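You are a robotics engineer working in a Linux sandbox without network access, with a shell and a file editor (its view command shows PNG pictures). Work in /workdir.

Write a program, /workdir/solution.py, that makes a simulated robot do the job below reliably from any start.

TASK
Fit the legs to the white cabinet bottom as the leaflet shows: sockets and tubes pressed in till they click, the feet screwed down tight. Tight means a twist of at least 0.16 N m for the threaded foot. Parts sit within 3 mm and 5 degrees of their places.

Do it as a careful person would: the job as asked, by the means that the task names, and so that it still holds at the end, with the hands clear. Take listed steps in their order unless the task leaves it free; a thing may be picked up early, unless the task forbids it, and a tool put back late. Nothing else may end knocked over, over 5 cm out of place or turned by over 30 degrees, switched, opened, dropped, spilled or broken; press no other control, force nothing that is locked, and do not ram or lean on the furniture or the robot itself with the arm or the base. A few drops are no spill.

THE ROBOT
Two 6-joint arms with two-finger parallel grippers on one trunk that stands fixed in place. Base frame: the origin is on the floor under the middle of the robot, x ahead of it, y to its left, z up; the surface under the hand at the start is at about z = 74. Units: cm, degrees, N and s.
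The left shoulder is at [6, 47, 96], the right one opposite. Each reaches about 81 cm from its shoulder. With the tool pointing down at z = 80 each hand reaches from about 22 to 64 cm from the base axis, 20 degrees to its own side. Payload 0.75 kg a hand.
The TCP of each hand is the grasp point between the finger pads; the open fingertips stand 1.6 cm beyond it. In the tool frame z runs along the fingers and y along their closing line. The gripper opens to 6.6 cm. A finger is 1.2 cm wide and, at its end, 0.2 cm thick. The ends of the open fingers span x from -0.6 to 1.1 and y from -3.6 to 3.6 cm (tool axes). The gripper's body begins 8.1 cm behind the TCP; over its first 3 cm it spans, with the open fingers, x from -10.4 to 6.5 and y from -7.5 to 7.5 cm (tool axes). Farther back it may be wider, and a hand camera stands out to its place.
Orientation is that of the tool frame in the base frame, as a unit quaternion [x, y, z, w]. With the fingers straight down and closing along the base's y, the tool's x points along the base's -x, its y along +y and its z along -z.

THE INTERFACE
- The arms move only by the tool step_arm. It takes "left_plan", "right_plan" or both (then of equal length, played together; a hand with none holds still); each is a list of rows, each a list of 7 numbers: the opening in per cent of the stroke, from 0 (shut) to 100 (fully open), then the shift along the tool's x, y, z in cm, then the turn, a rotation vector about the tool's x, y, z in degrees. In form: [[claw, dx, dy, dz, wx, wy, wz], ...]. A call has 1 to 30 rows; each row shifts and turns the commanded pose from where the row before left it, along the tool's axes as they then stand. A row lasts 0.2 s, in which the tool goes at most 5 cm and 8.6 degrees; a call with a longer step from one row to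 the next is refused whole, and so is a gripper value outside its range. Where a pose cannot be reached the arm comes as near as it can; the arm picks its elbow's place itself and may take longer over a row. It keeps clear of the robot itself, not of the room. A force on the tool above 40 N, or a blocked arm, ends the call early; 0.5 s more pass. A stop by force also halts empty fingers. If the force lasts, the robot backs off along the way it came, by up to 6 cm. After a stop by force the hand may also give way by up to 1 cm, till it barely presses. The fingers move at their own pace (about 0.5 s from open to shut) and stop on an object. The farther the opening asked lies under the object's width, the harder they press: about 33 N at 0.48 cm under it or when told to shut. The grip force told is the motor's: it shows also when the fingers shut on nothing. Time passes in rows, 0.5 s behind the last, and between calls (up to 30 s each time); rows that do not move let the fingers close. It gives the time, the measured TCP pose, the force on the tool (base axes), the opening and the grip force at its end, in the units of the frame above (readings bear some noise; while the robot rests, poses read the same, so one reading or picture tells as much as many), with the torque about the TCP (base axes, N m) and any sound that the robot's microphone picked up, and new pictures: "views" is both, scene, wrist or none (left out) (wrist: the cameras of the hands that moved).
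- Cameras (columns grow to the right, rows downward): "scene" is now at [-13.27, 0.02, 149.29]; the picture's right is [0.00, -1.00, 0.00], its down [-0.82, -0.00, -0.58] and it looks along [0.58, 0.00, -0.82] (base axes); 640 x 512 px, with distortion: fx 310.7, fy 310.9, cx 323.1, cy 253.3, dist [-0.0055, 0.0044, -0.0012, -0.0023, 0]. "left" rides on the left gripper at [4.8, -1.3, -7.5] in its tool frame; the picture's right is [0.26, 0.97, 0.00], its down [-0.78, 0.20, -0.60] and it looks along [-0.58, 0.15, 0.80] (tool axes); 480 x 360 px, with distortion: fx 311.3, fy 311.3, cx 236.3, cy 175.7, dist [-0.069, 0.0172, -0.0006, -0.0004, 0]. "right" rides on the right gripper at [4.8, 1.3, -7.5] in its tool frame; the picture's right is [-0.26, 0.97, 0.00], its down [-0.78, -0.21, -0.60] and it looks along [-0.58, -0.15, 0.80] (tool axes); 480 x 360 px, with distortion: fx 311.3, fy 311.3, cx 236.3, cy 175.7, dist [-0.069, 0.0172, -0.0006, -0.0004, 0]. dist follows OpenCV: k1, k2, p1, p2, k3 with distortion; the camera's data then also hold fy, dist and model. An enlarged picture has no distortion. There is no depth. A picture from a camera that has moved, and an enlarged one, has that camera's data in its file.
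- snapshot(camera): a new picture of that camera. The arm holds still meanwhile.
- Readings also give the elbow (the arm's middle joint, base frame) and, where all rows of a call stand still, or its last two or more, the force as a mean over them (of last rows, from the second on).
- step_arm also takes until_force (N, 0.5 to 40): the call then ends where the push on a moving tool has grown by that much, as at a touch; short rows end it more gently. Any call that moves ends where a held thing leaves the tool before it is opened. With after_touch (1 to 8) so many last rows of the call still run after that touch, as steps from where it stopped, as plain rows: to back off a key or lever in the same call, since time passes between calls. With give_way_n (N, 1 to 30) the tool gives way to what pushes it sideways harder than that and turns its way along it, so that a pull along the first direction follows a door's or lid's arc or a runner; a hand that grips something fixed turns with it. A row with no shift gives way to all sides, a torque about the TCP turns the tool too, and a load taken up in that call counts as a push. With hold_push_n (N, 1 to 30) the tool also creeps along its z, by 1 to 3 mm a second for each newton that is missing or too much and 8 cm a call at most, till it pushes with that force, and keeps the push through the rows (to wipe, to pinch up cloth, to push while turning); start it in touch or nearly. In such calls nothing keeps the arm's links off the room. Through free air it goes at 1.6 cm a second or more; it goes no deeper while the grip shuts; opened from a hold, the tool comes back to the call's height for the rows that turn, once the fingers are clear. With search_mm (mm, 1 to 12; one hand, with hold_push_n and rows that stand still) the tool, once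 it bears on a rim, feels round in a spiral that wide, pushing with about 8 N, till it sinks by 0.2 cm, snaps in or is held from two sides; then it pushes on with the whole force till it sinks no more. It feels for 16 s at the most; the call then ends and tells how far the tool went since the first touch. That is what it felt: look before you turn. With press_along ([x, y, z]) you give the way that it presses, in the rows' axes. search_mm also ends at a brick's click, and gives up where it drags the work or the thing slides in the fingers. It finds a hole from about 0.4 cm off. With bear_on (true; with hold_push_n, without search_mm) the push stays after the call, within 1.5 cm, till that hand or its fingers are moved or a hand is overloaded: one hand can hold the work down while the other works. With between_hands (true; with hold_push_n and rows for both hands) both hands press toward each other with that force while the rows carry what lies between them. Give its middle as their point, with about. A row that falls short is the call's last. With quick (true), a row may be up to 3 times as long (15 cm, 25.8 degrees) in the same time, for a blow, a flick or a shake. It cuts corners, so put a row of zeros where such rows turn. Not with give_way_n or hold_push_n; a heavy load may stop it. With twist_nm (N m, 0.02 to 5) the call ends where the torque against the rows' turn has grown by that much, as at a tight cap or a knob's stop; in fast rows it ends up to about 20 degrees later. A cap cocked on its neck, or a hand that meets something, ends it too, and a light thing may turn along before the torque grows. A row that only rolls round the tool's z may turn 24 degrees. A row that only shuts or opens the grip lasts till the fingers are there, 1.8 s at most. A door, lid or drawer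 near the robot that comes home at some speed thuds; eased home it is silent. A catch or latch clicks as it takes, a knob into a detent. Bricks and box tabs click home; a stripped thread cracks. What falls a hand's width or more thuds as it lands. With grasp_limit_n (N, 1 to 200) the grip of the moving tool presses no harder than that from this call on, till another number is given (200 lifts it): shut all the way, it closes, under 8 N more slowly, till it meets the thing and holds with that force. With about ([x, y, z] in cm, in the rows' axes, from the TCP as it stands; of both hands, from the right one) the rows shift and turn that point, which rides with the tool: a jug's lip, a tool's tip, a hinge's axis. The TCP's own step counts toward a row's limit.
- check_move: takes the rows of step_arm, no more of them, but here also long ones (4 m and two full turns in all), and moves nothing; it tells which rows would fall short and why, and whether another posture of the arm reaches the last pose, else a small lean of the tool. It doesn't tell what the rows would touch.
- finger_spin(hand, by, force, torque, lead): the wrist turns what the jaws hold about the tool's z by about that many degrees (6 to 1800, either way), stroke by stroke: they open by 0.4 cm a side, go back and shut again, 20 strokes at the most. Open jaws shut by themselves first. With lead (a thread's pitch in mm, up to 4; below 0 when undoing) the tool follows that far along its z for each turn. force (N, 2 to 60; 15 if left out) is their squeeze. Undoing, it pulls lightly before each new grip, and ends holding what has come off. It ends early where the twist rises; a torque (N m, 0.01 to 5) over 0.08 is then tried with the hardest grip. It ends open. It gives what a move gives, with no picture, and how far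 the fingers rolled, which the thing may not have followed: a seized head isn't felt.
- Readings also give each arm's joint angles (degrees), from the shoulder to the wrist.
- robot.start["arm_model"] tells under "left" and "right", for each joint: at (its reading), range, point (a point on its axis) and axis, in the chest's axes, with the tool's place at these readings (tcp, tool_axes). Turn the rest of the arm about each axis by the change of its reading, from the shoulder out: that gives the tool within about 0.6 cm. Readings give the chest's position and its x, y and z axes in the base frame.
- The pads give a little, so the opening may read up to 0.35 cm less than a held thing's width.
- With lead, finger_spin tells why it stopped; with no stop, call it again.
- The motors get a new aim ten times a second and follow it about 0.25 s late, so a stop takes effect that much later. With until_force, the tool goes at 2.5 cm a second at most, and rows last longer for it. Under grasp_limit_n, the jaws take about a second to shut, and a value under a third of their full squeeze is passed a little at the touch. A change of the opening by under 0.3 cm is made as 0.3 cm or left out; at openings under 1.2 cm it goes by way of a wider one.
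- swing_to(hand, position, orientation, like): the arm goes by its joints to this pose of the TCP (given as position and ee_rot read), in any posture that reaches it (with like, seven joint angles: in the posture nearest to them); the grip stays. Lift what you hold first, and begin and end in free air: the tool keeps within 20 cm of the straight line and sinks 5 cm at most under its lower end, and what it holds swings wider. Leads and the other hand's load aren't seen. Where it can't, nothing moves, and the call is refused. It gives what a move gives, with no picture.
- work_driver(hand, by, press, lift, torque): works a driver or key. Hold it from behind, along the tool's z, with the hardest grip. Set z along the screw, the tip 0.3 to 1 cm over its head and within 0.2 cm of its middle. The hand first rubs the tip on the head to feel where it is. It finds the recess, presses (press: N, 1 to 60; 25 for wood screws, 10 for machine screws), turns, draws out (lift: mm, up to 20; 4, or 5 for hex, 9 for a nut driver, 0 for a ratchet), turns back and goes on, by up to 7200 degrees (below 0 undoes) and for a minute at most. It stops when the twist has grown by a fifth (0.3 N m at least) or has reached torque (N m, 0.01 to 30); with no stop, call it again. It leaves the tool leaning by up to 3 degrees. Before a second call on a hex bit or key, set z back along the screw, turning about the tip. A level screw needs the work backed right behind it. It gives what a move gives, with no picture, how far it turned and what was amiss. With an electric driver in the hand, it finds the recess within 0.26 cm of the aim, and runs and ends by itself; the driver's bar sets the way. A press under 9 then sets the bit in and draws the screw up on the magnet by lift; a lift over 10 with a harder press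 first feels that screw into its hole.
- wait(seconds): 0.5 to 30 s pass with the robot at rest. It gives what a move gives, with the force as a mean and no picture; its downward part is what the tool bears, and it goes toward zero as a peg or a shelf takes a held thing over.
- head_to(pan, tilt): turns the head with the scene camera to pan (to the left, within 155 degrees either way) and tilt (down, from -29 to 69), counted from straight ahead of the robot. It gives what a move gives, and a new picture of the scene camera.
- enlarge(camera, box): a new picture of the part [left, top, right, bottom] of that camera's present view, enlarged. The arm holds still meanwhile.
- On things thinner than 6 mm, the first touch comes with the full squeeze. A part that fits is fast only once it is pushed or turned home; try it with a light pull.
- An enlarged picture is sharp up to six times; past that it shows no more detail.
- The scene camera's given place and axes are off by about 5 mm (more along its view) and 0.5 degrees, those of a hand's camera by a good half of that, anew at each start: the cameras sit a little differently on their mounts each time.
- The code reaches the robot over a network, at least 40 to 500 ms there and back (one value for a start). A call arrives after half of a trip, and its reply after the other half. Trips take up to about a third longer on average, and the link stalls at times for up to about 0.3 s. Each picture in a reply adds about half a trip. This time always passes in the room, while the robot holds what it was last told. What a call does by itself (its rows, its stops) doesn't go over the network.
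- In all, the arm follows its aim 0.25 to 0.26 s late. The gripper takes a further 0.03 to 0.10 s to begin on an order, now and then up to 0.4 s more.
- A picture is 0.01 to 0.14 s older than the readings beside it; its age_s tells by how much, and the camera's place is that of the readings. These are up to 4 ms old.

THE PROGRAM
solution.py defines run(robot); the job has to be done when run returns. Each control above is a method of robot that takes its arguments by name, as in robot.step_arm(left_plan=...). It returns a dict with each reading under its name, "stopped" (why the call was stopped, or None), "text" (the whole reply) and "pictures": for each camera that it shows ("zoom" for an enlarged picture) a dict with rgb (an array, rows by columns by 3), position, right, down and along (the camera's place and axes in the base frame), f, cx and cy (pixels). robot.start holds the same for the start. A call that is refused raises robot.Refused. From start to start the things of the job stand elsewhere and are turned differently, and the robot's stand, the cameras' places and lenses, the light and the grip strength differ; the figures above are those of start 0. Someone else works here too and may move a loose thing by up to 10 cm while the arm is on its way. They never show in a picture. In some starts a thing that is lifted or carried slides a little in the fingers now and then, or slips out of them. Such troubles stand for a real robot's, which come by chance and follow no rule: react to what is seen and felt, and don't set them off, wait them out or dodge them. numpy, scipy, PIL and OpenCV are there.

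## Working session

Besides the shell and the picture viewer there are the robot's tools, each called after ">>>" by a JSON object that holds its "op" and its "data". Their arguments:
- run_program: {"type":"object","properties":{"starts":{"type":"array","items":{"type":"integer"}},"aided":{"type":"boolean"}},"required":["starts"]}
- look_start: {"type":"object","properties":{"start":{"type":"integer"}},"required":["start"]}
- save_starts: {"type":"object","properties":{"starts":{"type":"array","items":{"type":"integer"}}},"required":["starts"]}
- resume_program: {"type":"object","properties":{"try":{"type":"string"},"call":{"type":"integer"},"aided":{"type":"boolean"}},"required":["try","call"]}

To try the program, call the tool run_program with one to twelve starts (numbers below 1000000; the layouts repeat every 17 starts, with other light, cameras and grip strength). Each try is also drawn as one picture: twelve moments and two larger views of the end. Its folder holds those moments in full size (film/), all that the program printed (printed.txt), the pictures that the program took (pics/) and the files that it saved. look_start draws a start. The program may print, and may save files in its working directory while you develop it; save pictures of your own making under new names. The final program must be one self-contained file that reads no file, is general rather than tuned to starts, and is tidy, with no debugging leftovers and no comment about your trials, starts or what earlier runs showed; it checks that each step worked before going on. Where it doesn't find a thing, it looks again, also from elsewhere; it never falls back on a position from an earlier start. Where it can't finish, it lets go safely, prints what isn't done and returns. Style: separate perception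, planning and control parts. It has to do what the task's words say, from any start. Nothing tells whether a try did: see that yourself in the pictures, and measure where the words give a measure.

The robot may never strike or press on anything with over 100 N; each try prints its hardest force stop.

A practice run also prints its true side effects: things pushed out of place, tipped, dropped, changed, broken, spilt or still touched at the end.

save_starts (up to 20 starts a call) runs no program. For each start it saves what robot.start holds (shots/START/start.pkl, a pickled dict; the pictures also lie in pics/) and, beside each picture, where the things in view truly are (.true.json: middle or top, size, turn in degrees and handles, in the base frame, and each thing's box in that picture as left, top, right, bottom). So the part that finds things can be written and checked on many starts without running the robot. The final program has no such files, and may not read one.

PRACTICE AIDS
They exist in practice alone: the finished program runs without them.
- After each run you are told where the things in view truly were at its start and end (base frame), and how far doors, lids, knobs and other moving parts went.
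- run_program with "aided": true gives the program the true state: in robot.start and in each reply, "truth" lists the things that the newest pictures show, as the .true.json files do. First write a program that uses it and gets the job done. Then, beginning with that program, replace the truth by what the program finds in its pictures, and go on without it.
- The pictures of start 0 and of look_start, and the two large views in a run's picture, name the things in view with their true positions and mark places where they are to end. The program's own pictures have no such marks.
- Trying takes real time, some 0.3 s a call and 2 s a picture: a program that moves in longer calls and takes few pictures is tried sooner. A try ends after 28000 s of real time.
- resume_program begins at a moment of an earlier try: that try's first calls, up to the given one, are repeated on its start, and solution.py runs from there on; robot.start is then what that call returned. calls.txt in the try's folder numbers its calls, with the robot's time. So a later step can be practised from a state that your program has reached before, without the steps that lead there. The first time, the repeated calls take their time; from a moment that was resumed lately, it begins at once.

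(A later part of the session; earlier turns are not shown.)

```bash
cd /workdir; cat src/20_fit.py src/30_calib.py src/35_scene.py
```

```text
# ======================================================================================
# Perception: pictures, and shapes fitted to their edges
# ======================================================================================


EDGE_CONTRAST = 0.03


class Picture:
    """A picture without distortion, and the pose of its camera."""

    def __init__(self, rgb, focal, centre, camera):
        self.rgb = rgb.astype(np.float32)
        self.focal, self.centre, self.camera = np.array(focal, float), np.array(centre, float), camera
        self.size = np.array(rgb.shape[1::-1])
        self._edge_maps = {}

    @classmethod
    def of(cls, raw):
        focal, centre = (raw["f"], raw.get("fy", raw["f"])), (raw["cx"], raw["cy"])
        rgb = np.ascontiguousarray(raw["rgb"], dtype=np.uint8)
        if raw.get("dist") is not None:
            K = np.array([[focal[0], 0, centre[0]], [0, focal[1], centre[1]], [0, 0, 1.0]])
            maps = cv2.initUndistortRectifyMap(K, np.array(raw["dist"], float), None, K, rgb.shape[1::-1], cv2.CV_32F)
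            rgb = cv2.remap(rgb, *maps, cv2.INTER_CUBIC, borderMode=cv2.BORDER_REPLICATE)
        axes = np.array([raw["right"], raw["down"], raw["along"]], float).T
        return cls(rgb, focal, centre, pose(Rotation.from_matrix(axes).as_matrix(), raw["position"]))

    @property
    def eye(self):
        return self.camera[:3, 3]

    def project(self, points):
        """The pixels of points in the room."""
        return self.pixels(apply(inverse(self.camera), points))

    def ground(self, pixels, z):
        """The points at height z that these pixels show."""
        ways = self.rays(pixels) @ self.camera[:3, :3].T
        return self.eye + ways * (z - self.eye[2]) / ways[..., 2:]

    def silhouette(self, things):
        mask = np.zeros(self.rgb.shape[:2], np.uint8)
        for thing in things:
            for solid in thing.shape.solids:
                hull = cv2.convexHull(np.round(8 * self.project(apply(thing.pose, solid.corners()))).astype(np.int32))
                cv2.fillConvexPoly(mask, hull, 1, shift=3)
        return mask.astype(bool)

    def pixels(self, points):
        return points[..., :2] / np.maximum(points[..., 2:], 0.5) * self.focal + self.centre

    def rays(self, pixels):
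        flat = (np.asarray(pixels, float) - self.centre) / self.focal
        return np.concatenate([flat, np.ones(flat.shape[:-1] + (1,))], -1)

    def inside(self, pixels, margin=3):
        return np.all((pixels >= margin) & (pixels < self.size - margin), axis=-1)

    def colours(self, pixels):
        return cv2.remap(self.rgb, pixels.astype(np.float32), None, cv2.INTER_LINEAR,
                         borderMode=cv2.BORDER_REPLICATE)

    def crossings(self, pixels, normals, reach, keep=4):
        """Offsets and strengths (0 to 1) of the clearest edges along each normal."""
        s = np.arange(-np.ceil(reach) - 3, np.ceil(reach) + 3.1, 0.5)
        across = pixels[:, None] + s[:, None] * normals[:, None]
        along = normals[:, None, ::-1] * (1, -1)
        profile = sum(self.colours(across + k * along) for k in (-2, -1, 0, 1, 2)) / 5
        slope = np.sqrt(np.mean((2 * gaussian_filter1d(profile, 1.6, axis=1, order=1)) ** 2, -1))
        contrast = slope / (profile.mean(-1) + 30) / EDGE_CONTRAST
        before, here, after = slope[:, :-2], slope[:, 1:-1], slope[:, 2:]
        peak = (here > before) & (here >= after) & (np.abs(s[1:-1]) <= reach)
        strength = np.where(peak, (contrast ** 2 / (1 + contrast ** 2))[:, 1:-1], 0)
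        place = s[1:-1] + (0.25 * (after - before) / np.maximum(2 * here - before - after, 1e-6)).clip(-0.5, 0.5)
        best = np.argsort(-strength, axis=1)[:, :keep]
        return np.take_along_axis(place, best, 1), np.take_along_axis(strength, best, 1)

    def edge_maps(self, spread):
        """For each of eight directions, how near (on the scale of `spread` pixels) such an edge is."""
        if spread not in self._edge_maps:
            smooth = cv2.GaussianBlur(self.rgb, (0, 0), 1.1)
            gx, gy = (cv2.Sobel(smooth, cv2.CV_32F, a, 1 - a, scale=0.125) for a in (1, 0))
            xx, yy, xy = (gx * gx).mean(-1), (gy * gy).mean(-1), (gx * gy).mean(-1)
            contrast = (xx + yy) / ((smooth.mean(-1) + 30) * EDGE_CONTRAST) ** 2
            direction = np.arctan2(2 * xy, xx - yy) / 2
            disc = cv2.getStructuringElement(cv2.MORPH_ELLIPSE, (2 * (spread // 2) + 1,) * 2)
            maps = [contrast / (1 + contrast) * np.cos(direction - k * np.pi / 8) ** 12 for k in range(8)]
            self._edge_maps[spread] = np.array([cv2.GaussianBlur(cv2.dilate(m.astype(np.float32), disc), (0, 0),
                                                                 spread / 3) for m in maps])
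        return self._edge_maps[spread]


def direction_index(vectors, turned=0):
    """Which of a picture's eight edge maps belongs to these normals."""
    return np.round((heading(vectors) + turned) / 22.5).astype(int) % 8


@dataclass
class Sight:
    """A shape in a picture. `place` gives its pose in the camera's frame for the unknowns of a fit;
    `screens` are other shapes, with their poses in the camera's frame, that may stand in the way."""
    picture: Picture
    shape: Shape
    place: object
    screens: list = field(default_factory=list)
    spacing: float = 5.0

    def samples(self, x):
        """Edge points (own frame) that should show, with their pixels and their normals in the picture."""
        T = self.place(x)
        eye = inverse(T)[:3, 3]
        points, ways = self.shape.edges(eye, self.spacing * length(eye) / self.picture.focal[0])
        seen = apply(T, points)
        keep = (seen[:, 2] > 2) & self.picture.inside(self.picture.pixels(seen))
        for shape, S in self.screens:
            to_screen = inverse(S)
            keep[keep] = ~shape.hides(apply(to_screen, seen[keep]), to_screen[:3, 3], 0.06)
        points, ways = points[keep], ways[keep]
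        pixels = self.picture.pixels(apply(T, points))
        along = unit(self.picture.pixels(apply(T, points + 0.01 * ways)) - pixels)
        return points, pixels, along[:, ::-1] * (1, -1)

    def linearise(self, x, reach):
        points, pixels, normals = self.samples(x)
        if len(points) < 3:
            return np.zeros((0, len(x))), np.zeros((0, 4)), np.zeros((0, 4))
        moved = [self.picture.pixels(apply(self.place(x + 1e-3 * e), points)) for e in np.eye(len(x))]
        slopes = np.sum((np.array(moved) - pixels) * normals, -1).T / 1e-3
        return (slopes,) + self.picture.crossings(pixels, normals, reach)

    def support(self, x, width=1.2):
        """For each edge point that should show, how well the picture bears it out (0 to 1)."""
        _, pixels, normals = self.samples(x)
        if len(pixels) < 3:
            return np.zeros(0)
        places, strengths = self.picture.crossings(pixels, normals, 3 * width)
        return (strengths * np.exp(-0.5 * (places / width) ** 2)).max(1)

    def slide(self, x, radius, spread):
        """The shift in the picture at which the edges match best, and that match (0 to 1)."""
        _, pixels, normals = self.samples(x)
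        if len(pixels) < 8:
            return np.zeros(2), 0.0
        pick = slice(None, None, 1 + len(pixels) // 300)
        pixels, normals = pixels[pick], normals[pick]
        maps = self.picture.edge_maps(spread)
        kind = direction_index(normals)
        steps = np.arange(-radius, radius + 1, max(spread // 2, 1))
        shifts = np.stack(np.meshgrid(steps, steps), -1).reshape(-1, 2)
        at = np.round(pixels + shifts[:, None]).astype(int)
        fits = self.picture.inside(at, 0)
        at = at.clip(0, self.picture.size - 1)
        match = np.where(fits, maps[kind, at[..., 1], at[..., 0]], 0.25).mean(1)
        best = np.argmax(match - 0.03 * (length(shifts) / radius) ** 2)
        return shifts[best].astype(float), float(match[best])


@dataclass
class Fit:
    x: np.ndarray
    information: np.ndarray     # what the edges alone say, as an inverse covariance
    covariance: np.ndarray
    score: float
    count: int


def fit_edges(sights, doubt, start=None, reaches=(10, 5, 3, 2)):
    """The unknowns, expected at zero within `doubt`, that lay the shapes' edges on the pictures' edges."""
    doubt = np.asarray(doubt, float)
    prior = np.diag(doubt ** -2.0) if doubt.ndim == 1 else np.linalg.inv(doubt)
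    x = np.zeros(len(prior)) if start is None else np.array(start, float)
    information = 0 * prior
    for reach in reaches:
        slopes, places, strengths = (np.vstack(a) for a in zip(*[s.linearise(x, reach) for s in sights]))
        step = np.zeros(len(x))
        for width in np.geomspace(reach / 2, max(reach / 5, 0.6), 6):
            share = strengths * np.exp(-0.5 * ((places - (slopes @ step)[:, None]) / width) ** 2)
            share /= (share.sum(1, keepdims=True) + 0.15) * max(2.0, 2 * width) ** 2
            information = slopes.T @ (share.sum(1)[:, None] * slopes)
            step = np.linalg.solve(information + prior, slopes.T @ (share * places).sum(1) - prior @ x)
        x = x + step
    support = np.concatenate([s.support(x) for s in sights])
    return Fit(x, information, np.linalg.inv(information + prior), float(support.sum() / (len(support) + 5)),
               len(support))



class Calibration:
    """How an arm and its camera truly stand, as against what the motors tell.

    Unknowns: six joint offsets, shift and tilt of the arm's foot, shift and turn of the camera on its mount.
    """

    DOUBT = np.array([1, 0.5, 0.5, 3, 3, 3] + [0.9, 0.9, 0.4, 0.3, 0.3] + [0.35] * 6)

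    def __init__(self, kinematics, mount):
        self.kin, self.told_mount = kinematics, mount
        self.forget()

    def forget(self):
        self.x, self.views = np.zeros(len(self.DOUBT)), []

    def foot(self, x=None):
        x = self.x if x is None else x
        return shift(self.kin.shoulder + x[6:9]) @ pose(spin([x[9], x[10], 0])) @ shift(-self.kin.shoulder)

    def mount(self, x=None):
        return nudge(self.told_mount, (self.x if x is None else x)[11:17])

    def tool(self, q, x=None):
        x = self.x if x is None else x
        return self.foot(x) @ self.kin.tool(q + x[:6])

    def camera(self, q, x=None):
        return self.tool(q, x) @ self.mount(x)

    def joints(self, T):
        return self.kin.joints(inverse(self.foot()) @ T) - self.x[:6]

    def learn(self, q, camera, information):
        """Takes in one more true pose of the camera."""
        spread = np.linalg.inv(information + 1e-3 * np.eye(6)) + np.diag([0.03] * 3 + [0.06] * 3) ** 2
        self.views.append((q, camera, np.linalg.cholesky(np.linalg.inv(spread)).T))

        def misses(x):
            return np.concatenate([w @ offset(self.camera(q, x), T) for q, T, w in self.views] + [x / self.DOUBT])

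        self.x = least_squares(misses, self.x, loss="soft_l1", x_scale=self.DOUBT, max_nfev=25).x
# ======================================================================================
# Perception: the table from above
# ======================================================================================

FIELD = np.array([[15.0, -70.0], [80.0, 70.0]])     # the part of the table top that is looked at
PIXELS_A_CM = 10.0


def overhead(tiles):
    """Joins pictures that were taken from one place into one that looks straight down from there."""
    eye = tiles[0].eye
    camera = pose(np.array([[0, -1, 0], [-1, 0, 0], [0, 0, -1.0]]), eye)
    focal, centre = [PIXELS_A_CM * (eye[2] - TABLE)] * 2, PIXELS_A_CM * (FIELD[1] - eye[:2])[::-1]
    rows, columns = (PIXELS_A_CM * (FIELD[1] - FIELD[0])).astype(int)
    view = Picture(np.zeros((rows, columns, 3)), focal, centre, camera)
    points = view.ground(np.stack(np.meshgrid(np.arange(columns), np.arange(rows)), -1), TABLE)
    depth = np.full((rows, columns), -np.inf)
    for tile in tiles:
        pixels = tile.project(points)
        inside = np.minimum(pixels, tile.size - pixels).min(-1)
        colours, better, both = tile.colours(pixels), inside > depth, (inside > 0) & (depth > 0)
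        if both.sum() > 500:
            colours *= np.median((view.rgb[both] + 1) / (colours[both] + 1), axis=0)
        view.rgb[better], depth[better] = colours[better], inside[better]
    return view


def sight_of(picture, thing, move, screens=(), spacing=5.0):
    """The thing in the picture; move(x) is the nudge of the thing for the unknowns x."""
    to_camera = inverse(picture.camera)
    return Sight(picture, thing.shape, lambda x: to_camera @ thing.moved(move(x)).pose,
                 [(s.shape, to_camera @ s.pose) for s in screens], spacing)


def level(x):
    """The nudge of a thing that slides on the table by x, y and a turn."""
    return np.array([x[0], x[1], 0, 0, 0, x[2]])


def ramp(x, low, high):
    return np.clip((x - low) / (high - low), 0, 1).astype(np.float32)


class Overview:
    """The overhead picture, and how much each pixel looks like the panel, a board or a part."""

    def __init__(self, tiles):
        self.picture = picture = overhead(tiles)
        smooth = cv2.GaussianBlur(picture.rgb, (0, 0), 1.5) + 1
        (left, top), (right, bottom) = picture.project([(62, 50, TABLE), (32, -50, TABLE)]).astype(int)
        wood = smooth / np.median(smooth[top:bottom:3, left:right:3].reshape(-1, 3), axis=0)
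        self.brightness = wood.mean(-1)
        warmth = (wood[..., 0] - wood[..., 2]) / (wood[..., 0] + wood[..., 2])
        self.grey = ramp(warmth - 0.3 * np.maximum(0.5 - self.brightness, 0), -0.07, -0.125)
        self.white = self.grey * ramp(self.brightness, 0.7, 1.0)
        self.brown = ramp(warmth, -0.02, 0.035)

    def slab_guesses(self, shape, top, colour, count=5):
        """Poses at which the top face of a slab matches the picture's edges and colours best."""
        view, step = self.picture, 4
        maps = np.concatenate([view.edge_maps(8), colour[None]])[:, ::step, ::step]
        points, ways = shape.edges(1000 * UP, 1.0)
        points, ways = points[points[:, 2] == 0], ways[points[:, 2] == 0]
        grid = np.linspace(-0.9, 0.9, 6)
        inner = np.array([(u, v, 0) for u in grid for v in grid]) * points.max(0)
        scale = view.focal[0] / (view.eye[2] - top) / step
        pad = int(scale * length(points).max()) + 1
        rows, columns = maps.shape[1:]
        maps = np.pad(maps, ((0, 0), (pad, pad), (pad, pad)))
        best, best_yaw = np.zeros((rows, columns), np.float32), np.zeros((rows, columns))
        for yaw in range(0, 180, 3):
            R = view.camera[:3, :3].T @ turn("z", yaw)[:3, :3]
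            at = np.round(scale * np.vstack([points, inner]) @ R[:2].T).astype(int) + pad
            kinds = np.r_[direction_index(ways @ R.T, 90), [8] * len(inner)]
            match = sum(maps[k, v:v + rows, u:u + columns] for k, (u, v) in zip(kinds, at))
            best_yaw[match > best] = yaw
            best = np.maximum(best, match)
        guesses = []
        for _ in range(count):
            v, u = np.unravel_index(np.argmax(best), best.shape)
            guesses.append(Thing(shape, shift(view.ground((step * u, step * v), top)) @ turn("z", best_yaw[v, u])))
            cv2.circle(best, (int(u), int(v)), int(3 * scale), 0, -1)
        return guesses

    def slabs(self, shape, top, colour, count):
        """The best matches of a slab that do not overlap."""
        ranked = []
        for guess in self.slab_guesses(shape, top, colour, 3 * count):
            thing, score = fit_slab(self.picture, guess)
            ranked.append((score + colour[self.picture.silhouette([thing])].mean(), thing))
        found = []
        for score, thing in sorted(ranked, key=lambda pair: -pair[0]):
            if score > 0.85 and all(length(thing.middle - other.middle) > 19 for other in found):
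                found.append(thing)
        return found[:count]

    def panel(self):
        return next(iter(self.slabs(PANEL, TABLE + PANEL_THICKNESS, self.white, 1)), None)

    def boards(self):
        return self.slabs(BOARD, TABLE + BOARD_THICKNESS, self.brown, 2)

    def again(self, thing, top, colour, riders=()):
        """A slab that was last known so, with these parts standing on it; None if it does not show."""
        yaw = heading(thing.pose[:3, 0])

        def fitted(guess):
            T = shift(*guess.middle[:2], top) @ turn("z", yaw + wrap(heading(guess.pose[:3, 0]) - yaw, 180))
            screens = [part(rider.kind, T @ inverse(thing.pose) @ rider.pose) for rider in riders]
            seen, score = fit_slab(self.picture, Thing(thing.shape, T), screens, (14, 8, 5, 3, 2))
            free = self.picture.silhouette([seen]) & ~self.picture.silhouette(screens)
            return score + colour[free].mean(), seen

        best = fitted(thing)
        if best[0] < 1.25 or length(best[1].middle - thing.middle) > 0.5:
            guesses = [g for g in self.slab_guesses(thing.shape, top, colour) if length(g.middle - thing.middle) < 18]
            best = max([best] + [fitted(guess) for guess in guesses], key=lambda pair: pair[0])
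        say(f"   slab {best[0]:.2f} moved {offset(thing.pose, best[1].pose)}") if thing.shape is PANEL or length(best[1].middle - thing.middle) > .15 else 0  #DEV
        return best[1] if best[0] > 0.85 else None

    def table_edge(self, slabs, outward):
        """The first long line beyond the slabs in this direction, as (n, d): the table is where n . p < d."""
        view, outward = self.picture, np.array(outward, float)
        along = np.cross(outward, UP)
        free = cv2.dilate(view.silhouette(slabs).astype(np.uint8), np.ones((25, 25))) == 0
        centre = np.r_[slabs[0].middle[:2], TABLE]
        begin, run = (((slabs[0].corners - centre) @ outward).max() + 1, 45) if outward[0] else (50, 22)
        outs, runs, slopes = np.arange(begin, 80, 0.1), np.arange(-1, 1, 0.02) * run, np.arange(-0.15, 0.15, 0.005)
        points = centre + (outs[:, None, None] + slopes[:, None] * runs)[..., None] * outward + runs[:, None] * along
        at = np.round(view.project(points)).astype(int)
        seen = view.inside(at)
        at = at.clip(0, view.size - 1)
        seen &= free[at[..., 1], at[..., 0]]
        strength = view.edge_maps(3)[4 if outward[0] else 0][at[..., 1], at[..., 0]]
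        match = (strength * seen).sum(-1) / (seen.sum(-1) + 25)
        if match.max() < 0.3:
            return outward, (np.c_[FIELD, [0, 0]] @ outward).max()
        first = np.argmax(match.max(1) > max(0.3, 0.6 * match.max()))
        row, column = np.unravel_index(np.argmax(match[first:first + 8]), (8, len(slopes)))
        normal = unit(outward - slopes[column] * along)
        return normal, normal @ (centre + outs[first + row] * outward)

    def table(self, slabs):
        return Table([self.table_edge(slabs, outward) for outward in ((-1, 0, 0), (0, 1, 0), (0, -1, 0))])

    def leaflet(self, panel):
        """A block that holds the standing leaflet: the wide pale patch that runs out at the top of the picture."""
        view, size = self.picture, int(6 * PIXELS_A_CM)
        pale = ((self.grey > 0.5) & ~view.silhouette([panel])).astype(np.uint8)
        pale = cv2.morphologyEx(np.pad(pale, ((size, 0), (0, 0)), mode="edge"), cv2.MORPH_CLOSE, np.ones((5, 5)))
        pale = cv2.morphologyEx(pale, cv2.MORPH_OPEN, np.ones((size, size)))[size:]
        patches = [c[:, 0] for c in cv2.findContours(pale, cv2.RETR_EXTERNAL, cv2.CHAIN_APPROX_SIMPLE)[0]]
        patches = [c for c in patches if c[:, 1].min() == 0 and abs(view.ground(c, TABLE)[:, 1].mean()) < 45]
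        if not patches:
            return []
        base = view.ground(cv2.convexHull(max(patches, key=cv2.contourArea))[:, 0], TABLE)
        corners = [base + step for step in ((-1, 0, 0), (20, 0, 0), (7, 0, 27), (14, 0, 27))]
        return [Thing(Shape([Block(np.vstack(corners))]), np.eye(4))]


def fit_slab(picture, thing, screens=(), reaches=(10, 5, 3, 2)):
    fit = fit_edges([sight_of(picture, thing, level, screens)], [1.5, 1.5, 5], reaches=reaches)
    return thing.moved(level(fit.x)), fit.score


def camera_error(picture, slabs):
    """The nudge of the camera under which slabs of known size, lying level, fit the picture best."""
    def place(k):
        return lambda x: inverse(nudge(picture.camera, x)) @ nudge(slabs[k].pose, level(x[6 + 3 * k:]))

    sights = [Sight(picture, thing.shape, place(k)) for k, thing in enumerate(slabs)]
    return fit_edges(sights, [0.1, 0.1, 1.0, 0.6, 0.6, 0.05] + [3, 3, 3] * len(slabs), reaches=(10, 8, 5, 3, 2)).x[:6]
```

```bash
cd /workdir; cat src/36_parts.py src/38_wrist.py src/39_eyes.py
```

```text
def ray_doubt(ray, across, along, turning):
    """The covariance of a nudge that is less sure along the line of sight."""
    ray = unit(ray)
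    doubt = np.eye(6) * turning ** 2
    doubt[:3, :3] = across ** 2 * np.eye(3) + (along ** 2 - across ** 2) * np.outer(ray, ray)
    return doubt


def lowered(thing, eye, drop):
    """The thing moved along the line of sight till it stands that much lower."""
    ray = thing.middle - eye
    return thing.moved(np.r_[ray * -drop / ray[2], 0, 0, 0])


def restings(thing, eye, slabs):
    """Where on its line of sight a part can rest, each with the height of what bears it."""
    lowest, found = thing.corners[:, 2].min(), []
    for slab_ in slabs:
        top = slab_.middle[2]
        drops = [lowest - top]
        if slab_.shape is BOARD and thing.tilt < 10:
            drops = [thing.pose[2, 3] + thing.kind.sunk - top]
        found += [t for t in (lowered(thing, eye, drop) for drop in drops) if slab_.covers(t.middle)]
    low = lowered(thing, eye, lowest - TABLE)
    if all(s.distance(apply(low.pose, low.kind.inner)).min() > -0.6 for s in slabs):
        found.append(low)
    return found


class PartFinder:
    """Explains the grey and black patches of an overview, one after another, as parts."""

    SURE, LIKELY = 1.05, 0.58

    def __init__(self, overview, slabs, fixed, table):
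        self.view, self.slabs, self.fixed = overview.picture, slabs, list(fixed)
        view, bright = self.view, overview.brightness
        panel = view.silhouette(slabs[:1])
        rows, columns = np.indices(panel.shape)
        self.grey = overview.grey * (table.inside(view.ground(np.stack([columns, rows], -1), TABLE + 1)) > -1)
        self.grey *= ramp(bright, 1.45, 1.25)
        self.grey *= np.where(panel, ramp(bright / np.percentile(bright[panel], 70), 0.85, 0.7), 1)
        self.likeness = {k: self.grey * ramp(bright, k.tones[0] - 0.1, k.tones[0] + 0.05)
                         * ramp(bright, k.tones[1] + 0.1, k.tones[1] - 0.1) for k in KINDS}
        self.taken = view.silhouette(self.fixed)
        self.scores = {}

    def rate(self, thing):
        """The evidence for a part after it is fitted to the edges, and the part so fitted."""
        view = self.view
        screens = [s for s in self.slabs + self.fixed if length(s.middle - thing.middle) < 24]
        sight = sight_of(view, thing, lambda x: x, screens, 3.0)
        fit = fit_edges([sight], ray_doubt(thing.middle - view.eye, 0.5, 0.05, 8.0), reaches=(6, 4, 3, 2))
        thing, support = thing.moved(fit.x), sight.support(fit.x)
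        gain = 2.2 * self.likeness[thing.kind] - 1.2
        for screen in screens:
            to_screen = inverse(screen.pose)
            if screen.shape.hides(apply(to_screen @ thing.pose, thing.kind.inner), apply(to_screen, view.eye)).sum() > 2:
                gain = np.where(view.silhouette([screen]), gain.clip(min=-0.2), gain)
        covered = view.silhouette([thing])
        if (covered & ~self.taken).sum() < 0.25 * covered.sum():
            return 0.0, thing
        area = gain[covered & ~self.taken].sum() / PIXELS_A_CM ** 2
        edges = support.sum() / (len(support) + 35)
        return 1.2 * edges + min(area / 60, 0.65, 1.5 * edges) - 0.1 * (thing.tilt > 110), thing

    def guesses(self, seed, count=7):
        """The kinds, attitudes and places near this pixel that match best."""
        view, steps = self.view, np.arange(-39, 40, 3)
        shifts = np.stack(np.meshgrid(steps, steps), -1).reshape(-1, 2)
        near = tuple((seed + shifts).clip(0, view.size - 1).T[::-1])
        shifts = shifts[self.grey[near] > 0.3]
        middle, ranked = view.ground(seed, TABLE + 2.5), []
        for kind in KINDS:
            if self.likeness[kind][near].sum() < 0.2 * len(shifts):
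                continue
            maps = np.concatenate([view.edge_maps(4), (np.where(self.taken, 0.4, self.likeness[kind]))[None]])
            for attitude in kind.attitudes:
                thing = kind.at(middle, attitude)
                inner = apply(thing.pose, kind.inner)
                inner = view.project(inner[inner[:, 2] > thing.pose[2, 3] + kind.sunk] if thing.tilt < 1 else inner)
                _, pixels, normals = sight_of(view, thing, lambda x: x, spacing=6.0).samples(np.zeros(6))
                at = (np.round(np.vstack([pixels, inner])).astype(int) + shifts[:, None]).clip(0, view.size - 1)
                found = maps[np.r_[direction_index(normals), [8] * len(inner)], at[..., 1], at[..., 0]]
                match = found[:, :len(pixels)].sum(1) / (len(pixels) + 12) + found[:, len(pixels):].mean(1)
                ranked.append((match.max() + 0.08 * (thing.tilt < 1), kind, attitude, shifts[np.argmax(match)]))
        ranked.sort(key=lambda entry: -entry[0])
        best = [e for kind in KINDS for e in [e for e in ranked if e[1] is kind][:count] if e[0] > ranked[0][0] - 0.3]
        return [kind.at(view.ground(seed + d, middle[2]), attitude) for _, kind, attitude, d in best]

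    def accept(self, score, thing):
        thing = min(restings(thing, self.view.eye, self.slabs) or [thing], key=lambda t: length(t.middle - thing.middle))
        self.scores[thing] = score
        self.taken |= self.view.silhouette([thing])

    def explain(self, least):
        tried = np.zeros(self.taken.shape, np.uint8)
        while True:
            left = (self.grey > 0.6) & (cv2.dilate(self.taken.astype(np.uint8), np.ones((5, 5))) == 0)
            left = cv2.morphologyEx(left.astype(np.uint8), cv2.MORPH_CLOSE, np.ones((3, 3)))
            depth = cv2.distanceTransform(left, cv2.DIST_L2, 3) * (tried == 0)
            seed = np.array(np.unravel_index(np.argmax(depth), depth.shape))[::-1]
            if depth.max() < 0.85 * PIXELS_A_CM:
                return
            rated = [self.rate(t) for guess in self.guesses(seed) for t in restings(guess, self.view.eye, self.slabs)]
            rated = [pair for pair in rated if all(length(pair[1].middle - t.middle) > 2.5 for t in self.scores)]
            score, thing = max(rated, key=lambda pair: pair[0], default=(0, None))
            if score > least:
                self.accept(score, thing)
            cv2.circle(tried, seed.tolist(), int(max(depth.max(), 15 if score > least else 30)), 1, -1)

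    def find(self, expected=()):
        """The loose parts, best first. Those that are expected are tried at their places first."""
        for score, thing in map(self.rate, expected):
            if score > self.SURE:
                self.accept(score, thing)
        self.explain(self.SURE)
        self.explain(self.LIKELY)
        return sorted(self.scores, key=lambda thing: -self.scores[thing])
# ======================================================================================
# Perception: the hand's camera
# ======================================================================================


def slid(picture, thing, screens, radius):
    """The thing shifted level to where its edges match best, and that match."""
    d, match = sight_of(picture, thing, lambda x: x, screens, 9.0).slide(np.zeros(6), radius, 10)
    return thing.moved(np.r_[picture.ground(picture.project(thing.middle) + d, thing.middle[2]) - thing.middle,
                             0, 0, 0]), match


def fit_thing(picture, thing, doubt, screens, reaches=(14, 8, 5, 3, 2)):
    sight = sight_of(picture, thing, lambda x: x, screens)
    fit = fit_edges([sight], doubt, reaches=reaches)
    support = sight.support(fit.x, 1.6)
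    return thing.moved(fit.x), support.sum() / (len(support) + 25)


def evidence(picture, thing, screens):
    """How much edge in the picture the thing accounts for, less what it claims in vain. Edges that coincide
    count once."""
    sight = sight_of(picture, thing, lambda x: x, screens)
    pixels, support = sight.samples(np.zeros(6))[1], sight.support(np.zeros(6), 1.6)
    crowd = np.exp(-0.5 * (length(pixels[:, None] - pixels) / 3) ** 2).sum(1)
    return float(np.sum((support - 0.3) / crowd)) if len(support) else 0.0


def buried(thing, slabs):
    """How deep a part would reach into the table or a slab, other than by standing in a hole."""
    lowest = thing.corners[:, 2].min()
    depths = [0.0, TABLE - lowest]
    for slab_ in slabs:
        if slab_.covers(thing.middle, -1.5):
            in_hole = thing.tilt < 15 and (slab_.shape is BOARD or thing.kind is SOCKET)
            depths.append(slab_.middle[2] - (thing.pose[2, 3] + thing.kind.sunk if in_hole else lowest))
    return max(depths)


def settlings(thing, within):
    """A round part tipped, by so many degrees at most, into each of the attitudes in which it can rest."""
    axis = unit(np.cross(UP, thing.pose[:3, 2]))
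    tips = [about_x - thing.tilt for about_x, _ in thing.kind.rests if thing.kind.round]
    return [thing.moved(np.r_[0, 0, 0, tip * axis]) for tip in tips if abs(tip) < within]


def find_part(picture, expected, screens, slabs):
    """The part that lies about where one is expected, in whatever attitude, and how well it matches."""
    kind = expected.kind

    def fitted(guess, tipping=9.0):
        return fit_thing(picture, guess, [0.5] * 3 + [tipping, tipping, 9], screens)

    def merit(fit):
        thing, score = fit
        favour = 1.15 if angle(thing.pose[:3, 2], expected.pose[:3, 2]) < 20 else 1.0
        favour *= 1.15 if settlings(thing, 3) else 1.0
        return evidence(picture, thing, screens) * score * favour / (1 + excess(buried(thing, slabs), 0.4, 0.7))

    guesses = sorted((slid(picture, kind.at(expected.middle, attitude), [], 30) for attitude in kind.attitudes),
                     key=lambda pair: -pair[1])
    guesses = [expected, slid(picture, expected, screens, 40)[0]] + [guess for guess, _ in guesses[:6]]
    fits = [fitted(guess) for guess in guesses]
    fits.append(fitted(max(fits, key=merit)[0].flipped()))
    fits += [fitted(guess, 1.0) for thing, _ in fits for guess in settlings(thing, 19)]
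    return max(fits, key=merit)


def find_held(picture, expected, tool, screens):
    """The part between the fingers, which may have slid or swung there, and how well it matches."""
    axes = np.kron(np.eye(2), tool[:3, :3])
    doubt = axes @ np.diag(np.array([0.3, 0.12, 0.3, 2.5, 6, 4]) ** 2) @ axes.T
    best = fit_thing(picture, expected, doubt, screens, (20, 12, 7, 4, 2.5))
    if best[1] < 0.6:
        pivot = tool @ shift(PINCH)
        guesses = [part(expected.kind, pivot @ shift(x, 0, z) @ turn("y", swing) @ inverse(pivot) @ expected.pose)
                   for x, z in ((0, 0), (0, 0.6), (0.4, 0), (-0.4, 0), (0, -0.5)) for swing in (0, -12, 12, -26, 26)]
        fits = [fit_thing(picture, guess, doubt, screens, (16, 9, 5, 2.5)) for guess in guesses]
        best = max([(best[0], best[1] + 0.03)] + fits, key=lambda pair: pair[1])
    return best


def find_panel(picture, things, centre, screens, search):
    """The shift (4 x 4) that lays the panel and the parts on it on the picture, and how well they match;
    None for that if too little of them can show."""
    about, to_camera = shift(centre), inverse(picture.camera)

    def motion(x):
        return nudge(about, x) @ inverse(about)

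    def sight(thing):
        others = [(s.shape, to_camera @ s.pose) for s in screens + things[1:] if s is not thing]
        return Sight(picture, thing.shape, lambda x: to_camera @ motion(x) @ thing.pose, others)

    sights = [sight(thing) for thing in things]
    sights = [s for s in sights if len(s.samples(np.zeros(6))[0]) > 15]
    if not sights:
        return np.eye(4), None
    doubt = [0.8, 0.8, 0.25, 0.5, 0.5, 3.0] if search else [0.15, 0.15, 0.1, 0.2, 0.2, 0.6]
    best = fit_edges(sights, doubt, reaches=(20, 12, 7, 4, 2.5) if search else (8, 4, 2.5))
    if search and best.score < 0.6:
        starts = [(x, y, 0, 0, 0, a) for x in (-0.9, 0, 0.9) for y in (-0.9, 0, 0.9) for a in (-4, 0, 4)]
        supports = {x: np.concatenate([s.support(np.array(x), 7.0) for s in sights]) for x in starts}
        starts.sort(key=lambda x: -supports[x].sum() / (len(supports[x]) + 10))
        best = max([best] + [fit_edges(sights, doubt, x, (20, 12, 7, 4, 2.5)) for x in starts[:5]],
                   key=lambda fit: fit.score)
    return motion(best.x), best.score


def camera_pose(picture, slabs, screens, doubt):
    """Where the camera truly stands, as told by the slabs in its picture: the pose and its fit."""
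    to_camera = inverse(picture.camera)
    screens = [(s.shape, to_camera @ s.pose) for s in screens]
    sights = [Sight(picture, s.shape, lambda x, s=s: inverse(nudge(picture.camera, x)) @ s.pose, screens, 4.0)
              for s in slabs]
    chief = max(sights, key=lambda s: len(s.samples(np.zeros(6))[0]) * (2 if s.shape is PANEL else 1))
    fits = []
    for roll in (0, -doubt, doubt) if doubt > 1 else (0,):
        x = np.r_[0, 0, 0, picture.camera[:3, 2] * roll]
        d = chief.slide(x, int(12 * doubt), 6)[0]
        x[3:] += 0.9 * picture.camera[:3, :3] @ np.degrees([d[1], -d[0], 0]) / picture.focal[0]
        fits.append(fit_edges(sights, [1, 1, 1, 4, 4, 4], x, reaches=(16, 10, 5, 3, 2)))
    fit = max(fits, key=lambda f: f.score)
    return nudge(picture.camera, fit.x), fit


def tidied(picture, hand, world):
    """The picture with its rim and the fingers painted over in the table's colour."""
    rows, columns = np.indices(picture.rgb.shape[:2])
    blind = cv2.dilate(picture.silhouette(hand).astype(np.uint8), np.ones((21, 21))) > 0
    blind |= ~picture.inside(np.stack([columns, rows], -1), 4)
    bare = world.table.inside(picture.ground(np.stack([columns, rows], -1), TABLE)) > 1
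    bare &= ~blind & ~picture.silhouette(world.things())
    picture.rgb[blind] = np.median(picture.rgb[bare if bare.any() else ~blind], axis=0)
    return picture
class Eyes:
    """Takes pictures, and keeps the world up to date with what they show."""

    def __init__(self, robot):
        self.robot, self.world = robot, None
        self.error = np.zeros(6)        # of the scene camera's told pose
        self.boxes = []
        self.doubted = []               # parts that a closer look did not bear out

    # ---- the scene camera

    def turn_head(self, tilt):
        view = Picture.of(self.robot.head_to(pan=0, tilt=tilt)["pictures"]["scene"])
        top, bottom = view.project([(82, 0, TABLE), (16, 0, TABLE)])[:, 1]
        left, right = view.project([(30, 66, TABLE), (30, -66, TABLE)])[:, 0].clip(0, view.size[0] - 1)
        width = 1.25 * (bottom - top)
        self.boxes = [[int(u), int(top), int(u + width), int(bottom)] for u in np.linspace(left, right - width, 3)]

    def tiles(self):
        return [Picture.of(self.robot.enlarge(camera="scene", box=box)["pictures"]["zoom"]) for box in self.boxes]

    def overview(self, tiles):
        return Overview([Picture(t.rgb, t.focal, t.centre, nudge(t.camera, self.error)) for t in tiles])

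    def first_look(self):
        """Finds the table and what stands on it; None if the panel does not show."""
        for tilt in (52, 48, 56):
            self.turn_head(tilt)
            tiles, self.error = self.tiles(), np.zeros(6)
            for refining in (True, True, False):
                overview = self.overview(tiles)
                panel, boards = overview.panel(), overview.boards()
                if panel and refining:
                    self.error += camera_error(overview.picture, [panel] + boards)
            if panel:
                table, leaflet = overview.table([panel] + boards), overview.leaflet(panel)
                self.world = World(table, leaflet, panel, boards, home=panel.pose, bench=panel.pose)
                self.note_parts(overview)
                return self.world
        return None

    def survey(self, parts=True):
        """Looks at the table again; False if the panel does not show."""
        overview = self.overview(self.tiles())
        world = self.world
        panel = overview.again(world.panel, TABLE + PANEL_THICKNESS, overview.white, world.fitted() + world.placed())
        if panel is None:
            return False
        world.panel_seen(panel)
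        if parts:
            world.boards = [overview.again(b, TABLE + BOARD_THICKNESS, overview.brown) or b for b in world.boards]
            world.leaflet = overview.leaflet(panel) or world.leaflet
            self.note_parts(overview, world.perched())
        return True

    def note_parts(self, overview, kept=(), least=0.3):
        """Takes the loose parts that this overview shows, beside those that are kept."""
        world = self.world
        finder = PartFinder(overview, world.slabs, world.leaflet + world.fitted() + world.placed() + list(kept),
                            world.table)
        found = finder.find([p for p in world.parts if p not in kept])

        def belief(thing):
            return finder.scores[thing] - 0.3 * sum(
                other.kind is thing.kind and length(other.middle - thing.middle) < 1.5 for other in self.doubted)

        found = list(kept) + sorted((thing for thing in found if belief(thing) > least), key=belief, reverse=True)
        world.parts = [p for kind in KINDS for p in [p for p in found if p.kind is kind][:world.missing(kind)]]
        trace("survey", parts=[(p.kind.name, p.pose, finder.scores.get(p)) for p in found], panel=world.panel.pose)  #DEV

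    # ---- the hands' cameras

    def calibrate(self, arm):
        """Teaches the arm where its camera truly stands now; False if the picture does not tell."""
        picture, world = arm.look(), self.world
        screens = fingers(arm.gap, arm.tool) + world.parts + world.fitted()
        camera, fit = camera_pose(picture, world.slabs, screens, 1 if len(arm.cal.views) > 2 else 4)
        say(f"   view {fit.score:.2f} n {fit.count} miss {offset(picture.camera, camera)}")  #DEV
        if fit.score > 0.45:
            arm.cal.learn(arm.q, camera, fit.information)
        return fit.score > 0.45

    def scan(self, arm):
        """Adds the loose parts that this hand's camera shows."""
        picture = tidied(arm.look(), fingers(arm.gap, arm.tool), self.world)
        self.note_parts(Overview([picture]), self.world.parts, 0.8)

    def part(self, arm, expected):
        """The loose part under the hand, as it truly lies; None if it is not there."""
        world = self.world
        screens = fingers(arm.gap, arm.tool) + [t for t in world.things(expected)
                                                if t.distance(expected.middle) < 8]
        picture = arm.look()
        seen, score = find_part(picture, expected, screens, world.slabs)
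        for kind in KINDS if score < 0.55 else ():
            other, better = find_part(picture, kind.at(expected.middle, expected.pose), screens, world.slabs)
            if better > max(score + 0.1, 0.55) and len(world.loose(kind)) < world.missing(kind):
                seen, score = other, better
        trace("part", picture, [seen], screens, expected=expected.pose, kind=expected.kind.name)  #DEV
        say(f"   part {score:.2f} at {seen.middle} tilt {seen.tilt:.0f} off {seen.middle - expected.middle}")  #DEV
        if score < 0.45 or length(seen.middle - expected.middle) > 3:
            self.doubted.append(expected)
            world.parts.remove(expected)
            return None
        world.parts[world.parts.index(expected)] = seen
        return seen

    def load(self, arm, picture):
        """Notes how the part lies in the hand; False if it does not show there."""
        expected = part(arm.load.kind, arm.tool @ arm.load.pose)
        seen, score = find_held(picture, expected, arm.tool, fingers(arm.gap, arm.tool))
        trace("held", picture, [seen], fingers(arm.gap, arm.tool), expected=expected.pose, kind=seen.kind.name)  #DEV
        say(f"   held {score:.2f} gap {arm.gap} moved {offset(arm.load.pose, inverse(arm.tool) @ seen.pose)}")  #DEV
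        if score > 0.35:
            arm.load = part(seen.kind, inverse(arm.tool) @ seen.pose)
        return score > 0.35

    def panel(self, arm, picture, site, lately=False):
        """Notes where the panel lies as this hand sees it, which it may have done lately; False if it does not show."""
        world = self.world
        screens = fingers(arm.gap, arm.tool) + world.parts + world.placed() + ([arm.carried] if arm.load else [])
        things, centre = [world.panel] + world.fitted(), apply(world.panel.pose, (*site, 0))
        motion, score = find_panel(picture, things, centre, screens, search=not lately)
        if score is None:
            return lately
        if lately and score < 0.6:
            motion, score = max([(motion, score + 0.03), find_panel(picture, things, centre, screens, search=True)],
                                key=lambda pair: pair[1])
        say(f"   panel {score:.2f} moved {offset(world.seat(site, SOCKET), motion @ world.seat(site, SOCKET))}")  #DEV
        trace("panel", picture, [Thing(t.shape, motion @ t.pose, t.kind) for t in things], screens)  #DEV
        if score > 0.5:
            world.panel = Thing(PANEL, motion @ world.panel.pose)
        return score > 0.5

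    def height(self, arm, picture, site, kind):
        """How high over its seat the part in this site stands; None if none stands in it the right way up."""
        seat, screens = self.world.seat(site, kind), fingers(arm.gap, arm.tool)
        doubt = [0.06, 0.06, 0.4, 2, 2, 2]
        fits = [fit_thing(picture, part(kind, seat @ shift(0, 0, z)), doubt, screens)
                for z in (0, kind.play / 2, kind.play, kind.entry)]
        seen, score = max(fits, key=lambda pair: pair[1])
        flipped = fit_thing(picture, seen.flipped(), doubt, screens)[0]
        upright = evidence(picture, flipped, screens) < 1.08 * evidence(picture, seen, screens)
        trace("height", picture, [seen], screens)  #DEV
        say(f"   height {score:.2f} miss {(inverse(seat) @ seen.pose)[:3, 3]} tilt {seen.tilt:.1f} upright {upright}")  #DEV
        return seen.pose[2, 3] - seat[2, 3] if score > 0.42 and upright and self.world.in_site(seen, site) else None

    def stray(self, arm, site, kind):
        """Takes a part that lies on this site, but not as it should, for a loose one."""
        world = self.world
        world.pending = None
        world.parts = [p for p in world.parts if p not in world.near(site, 1.5)]
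        world.parts.append(part(kind, world.seat(site, kind) @ shift(0, 0, kind.entry)))
        seen = self.part(arm, world.parts[-1])
        if seen and seen.kind is kind and world.in_site(seen, site):
            world.parts.remove(seen)
            world.pending = site
```

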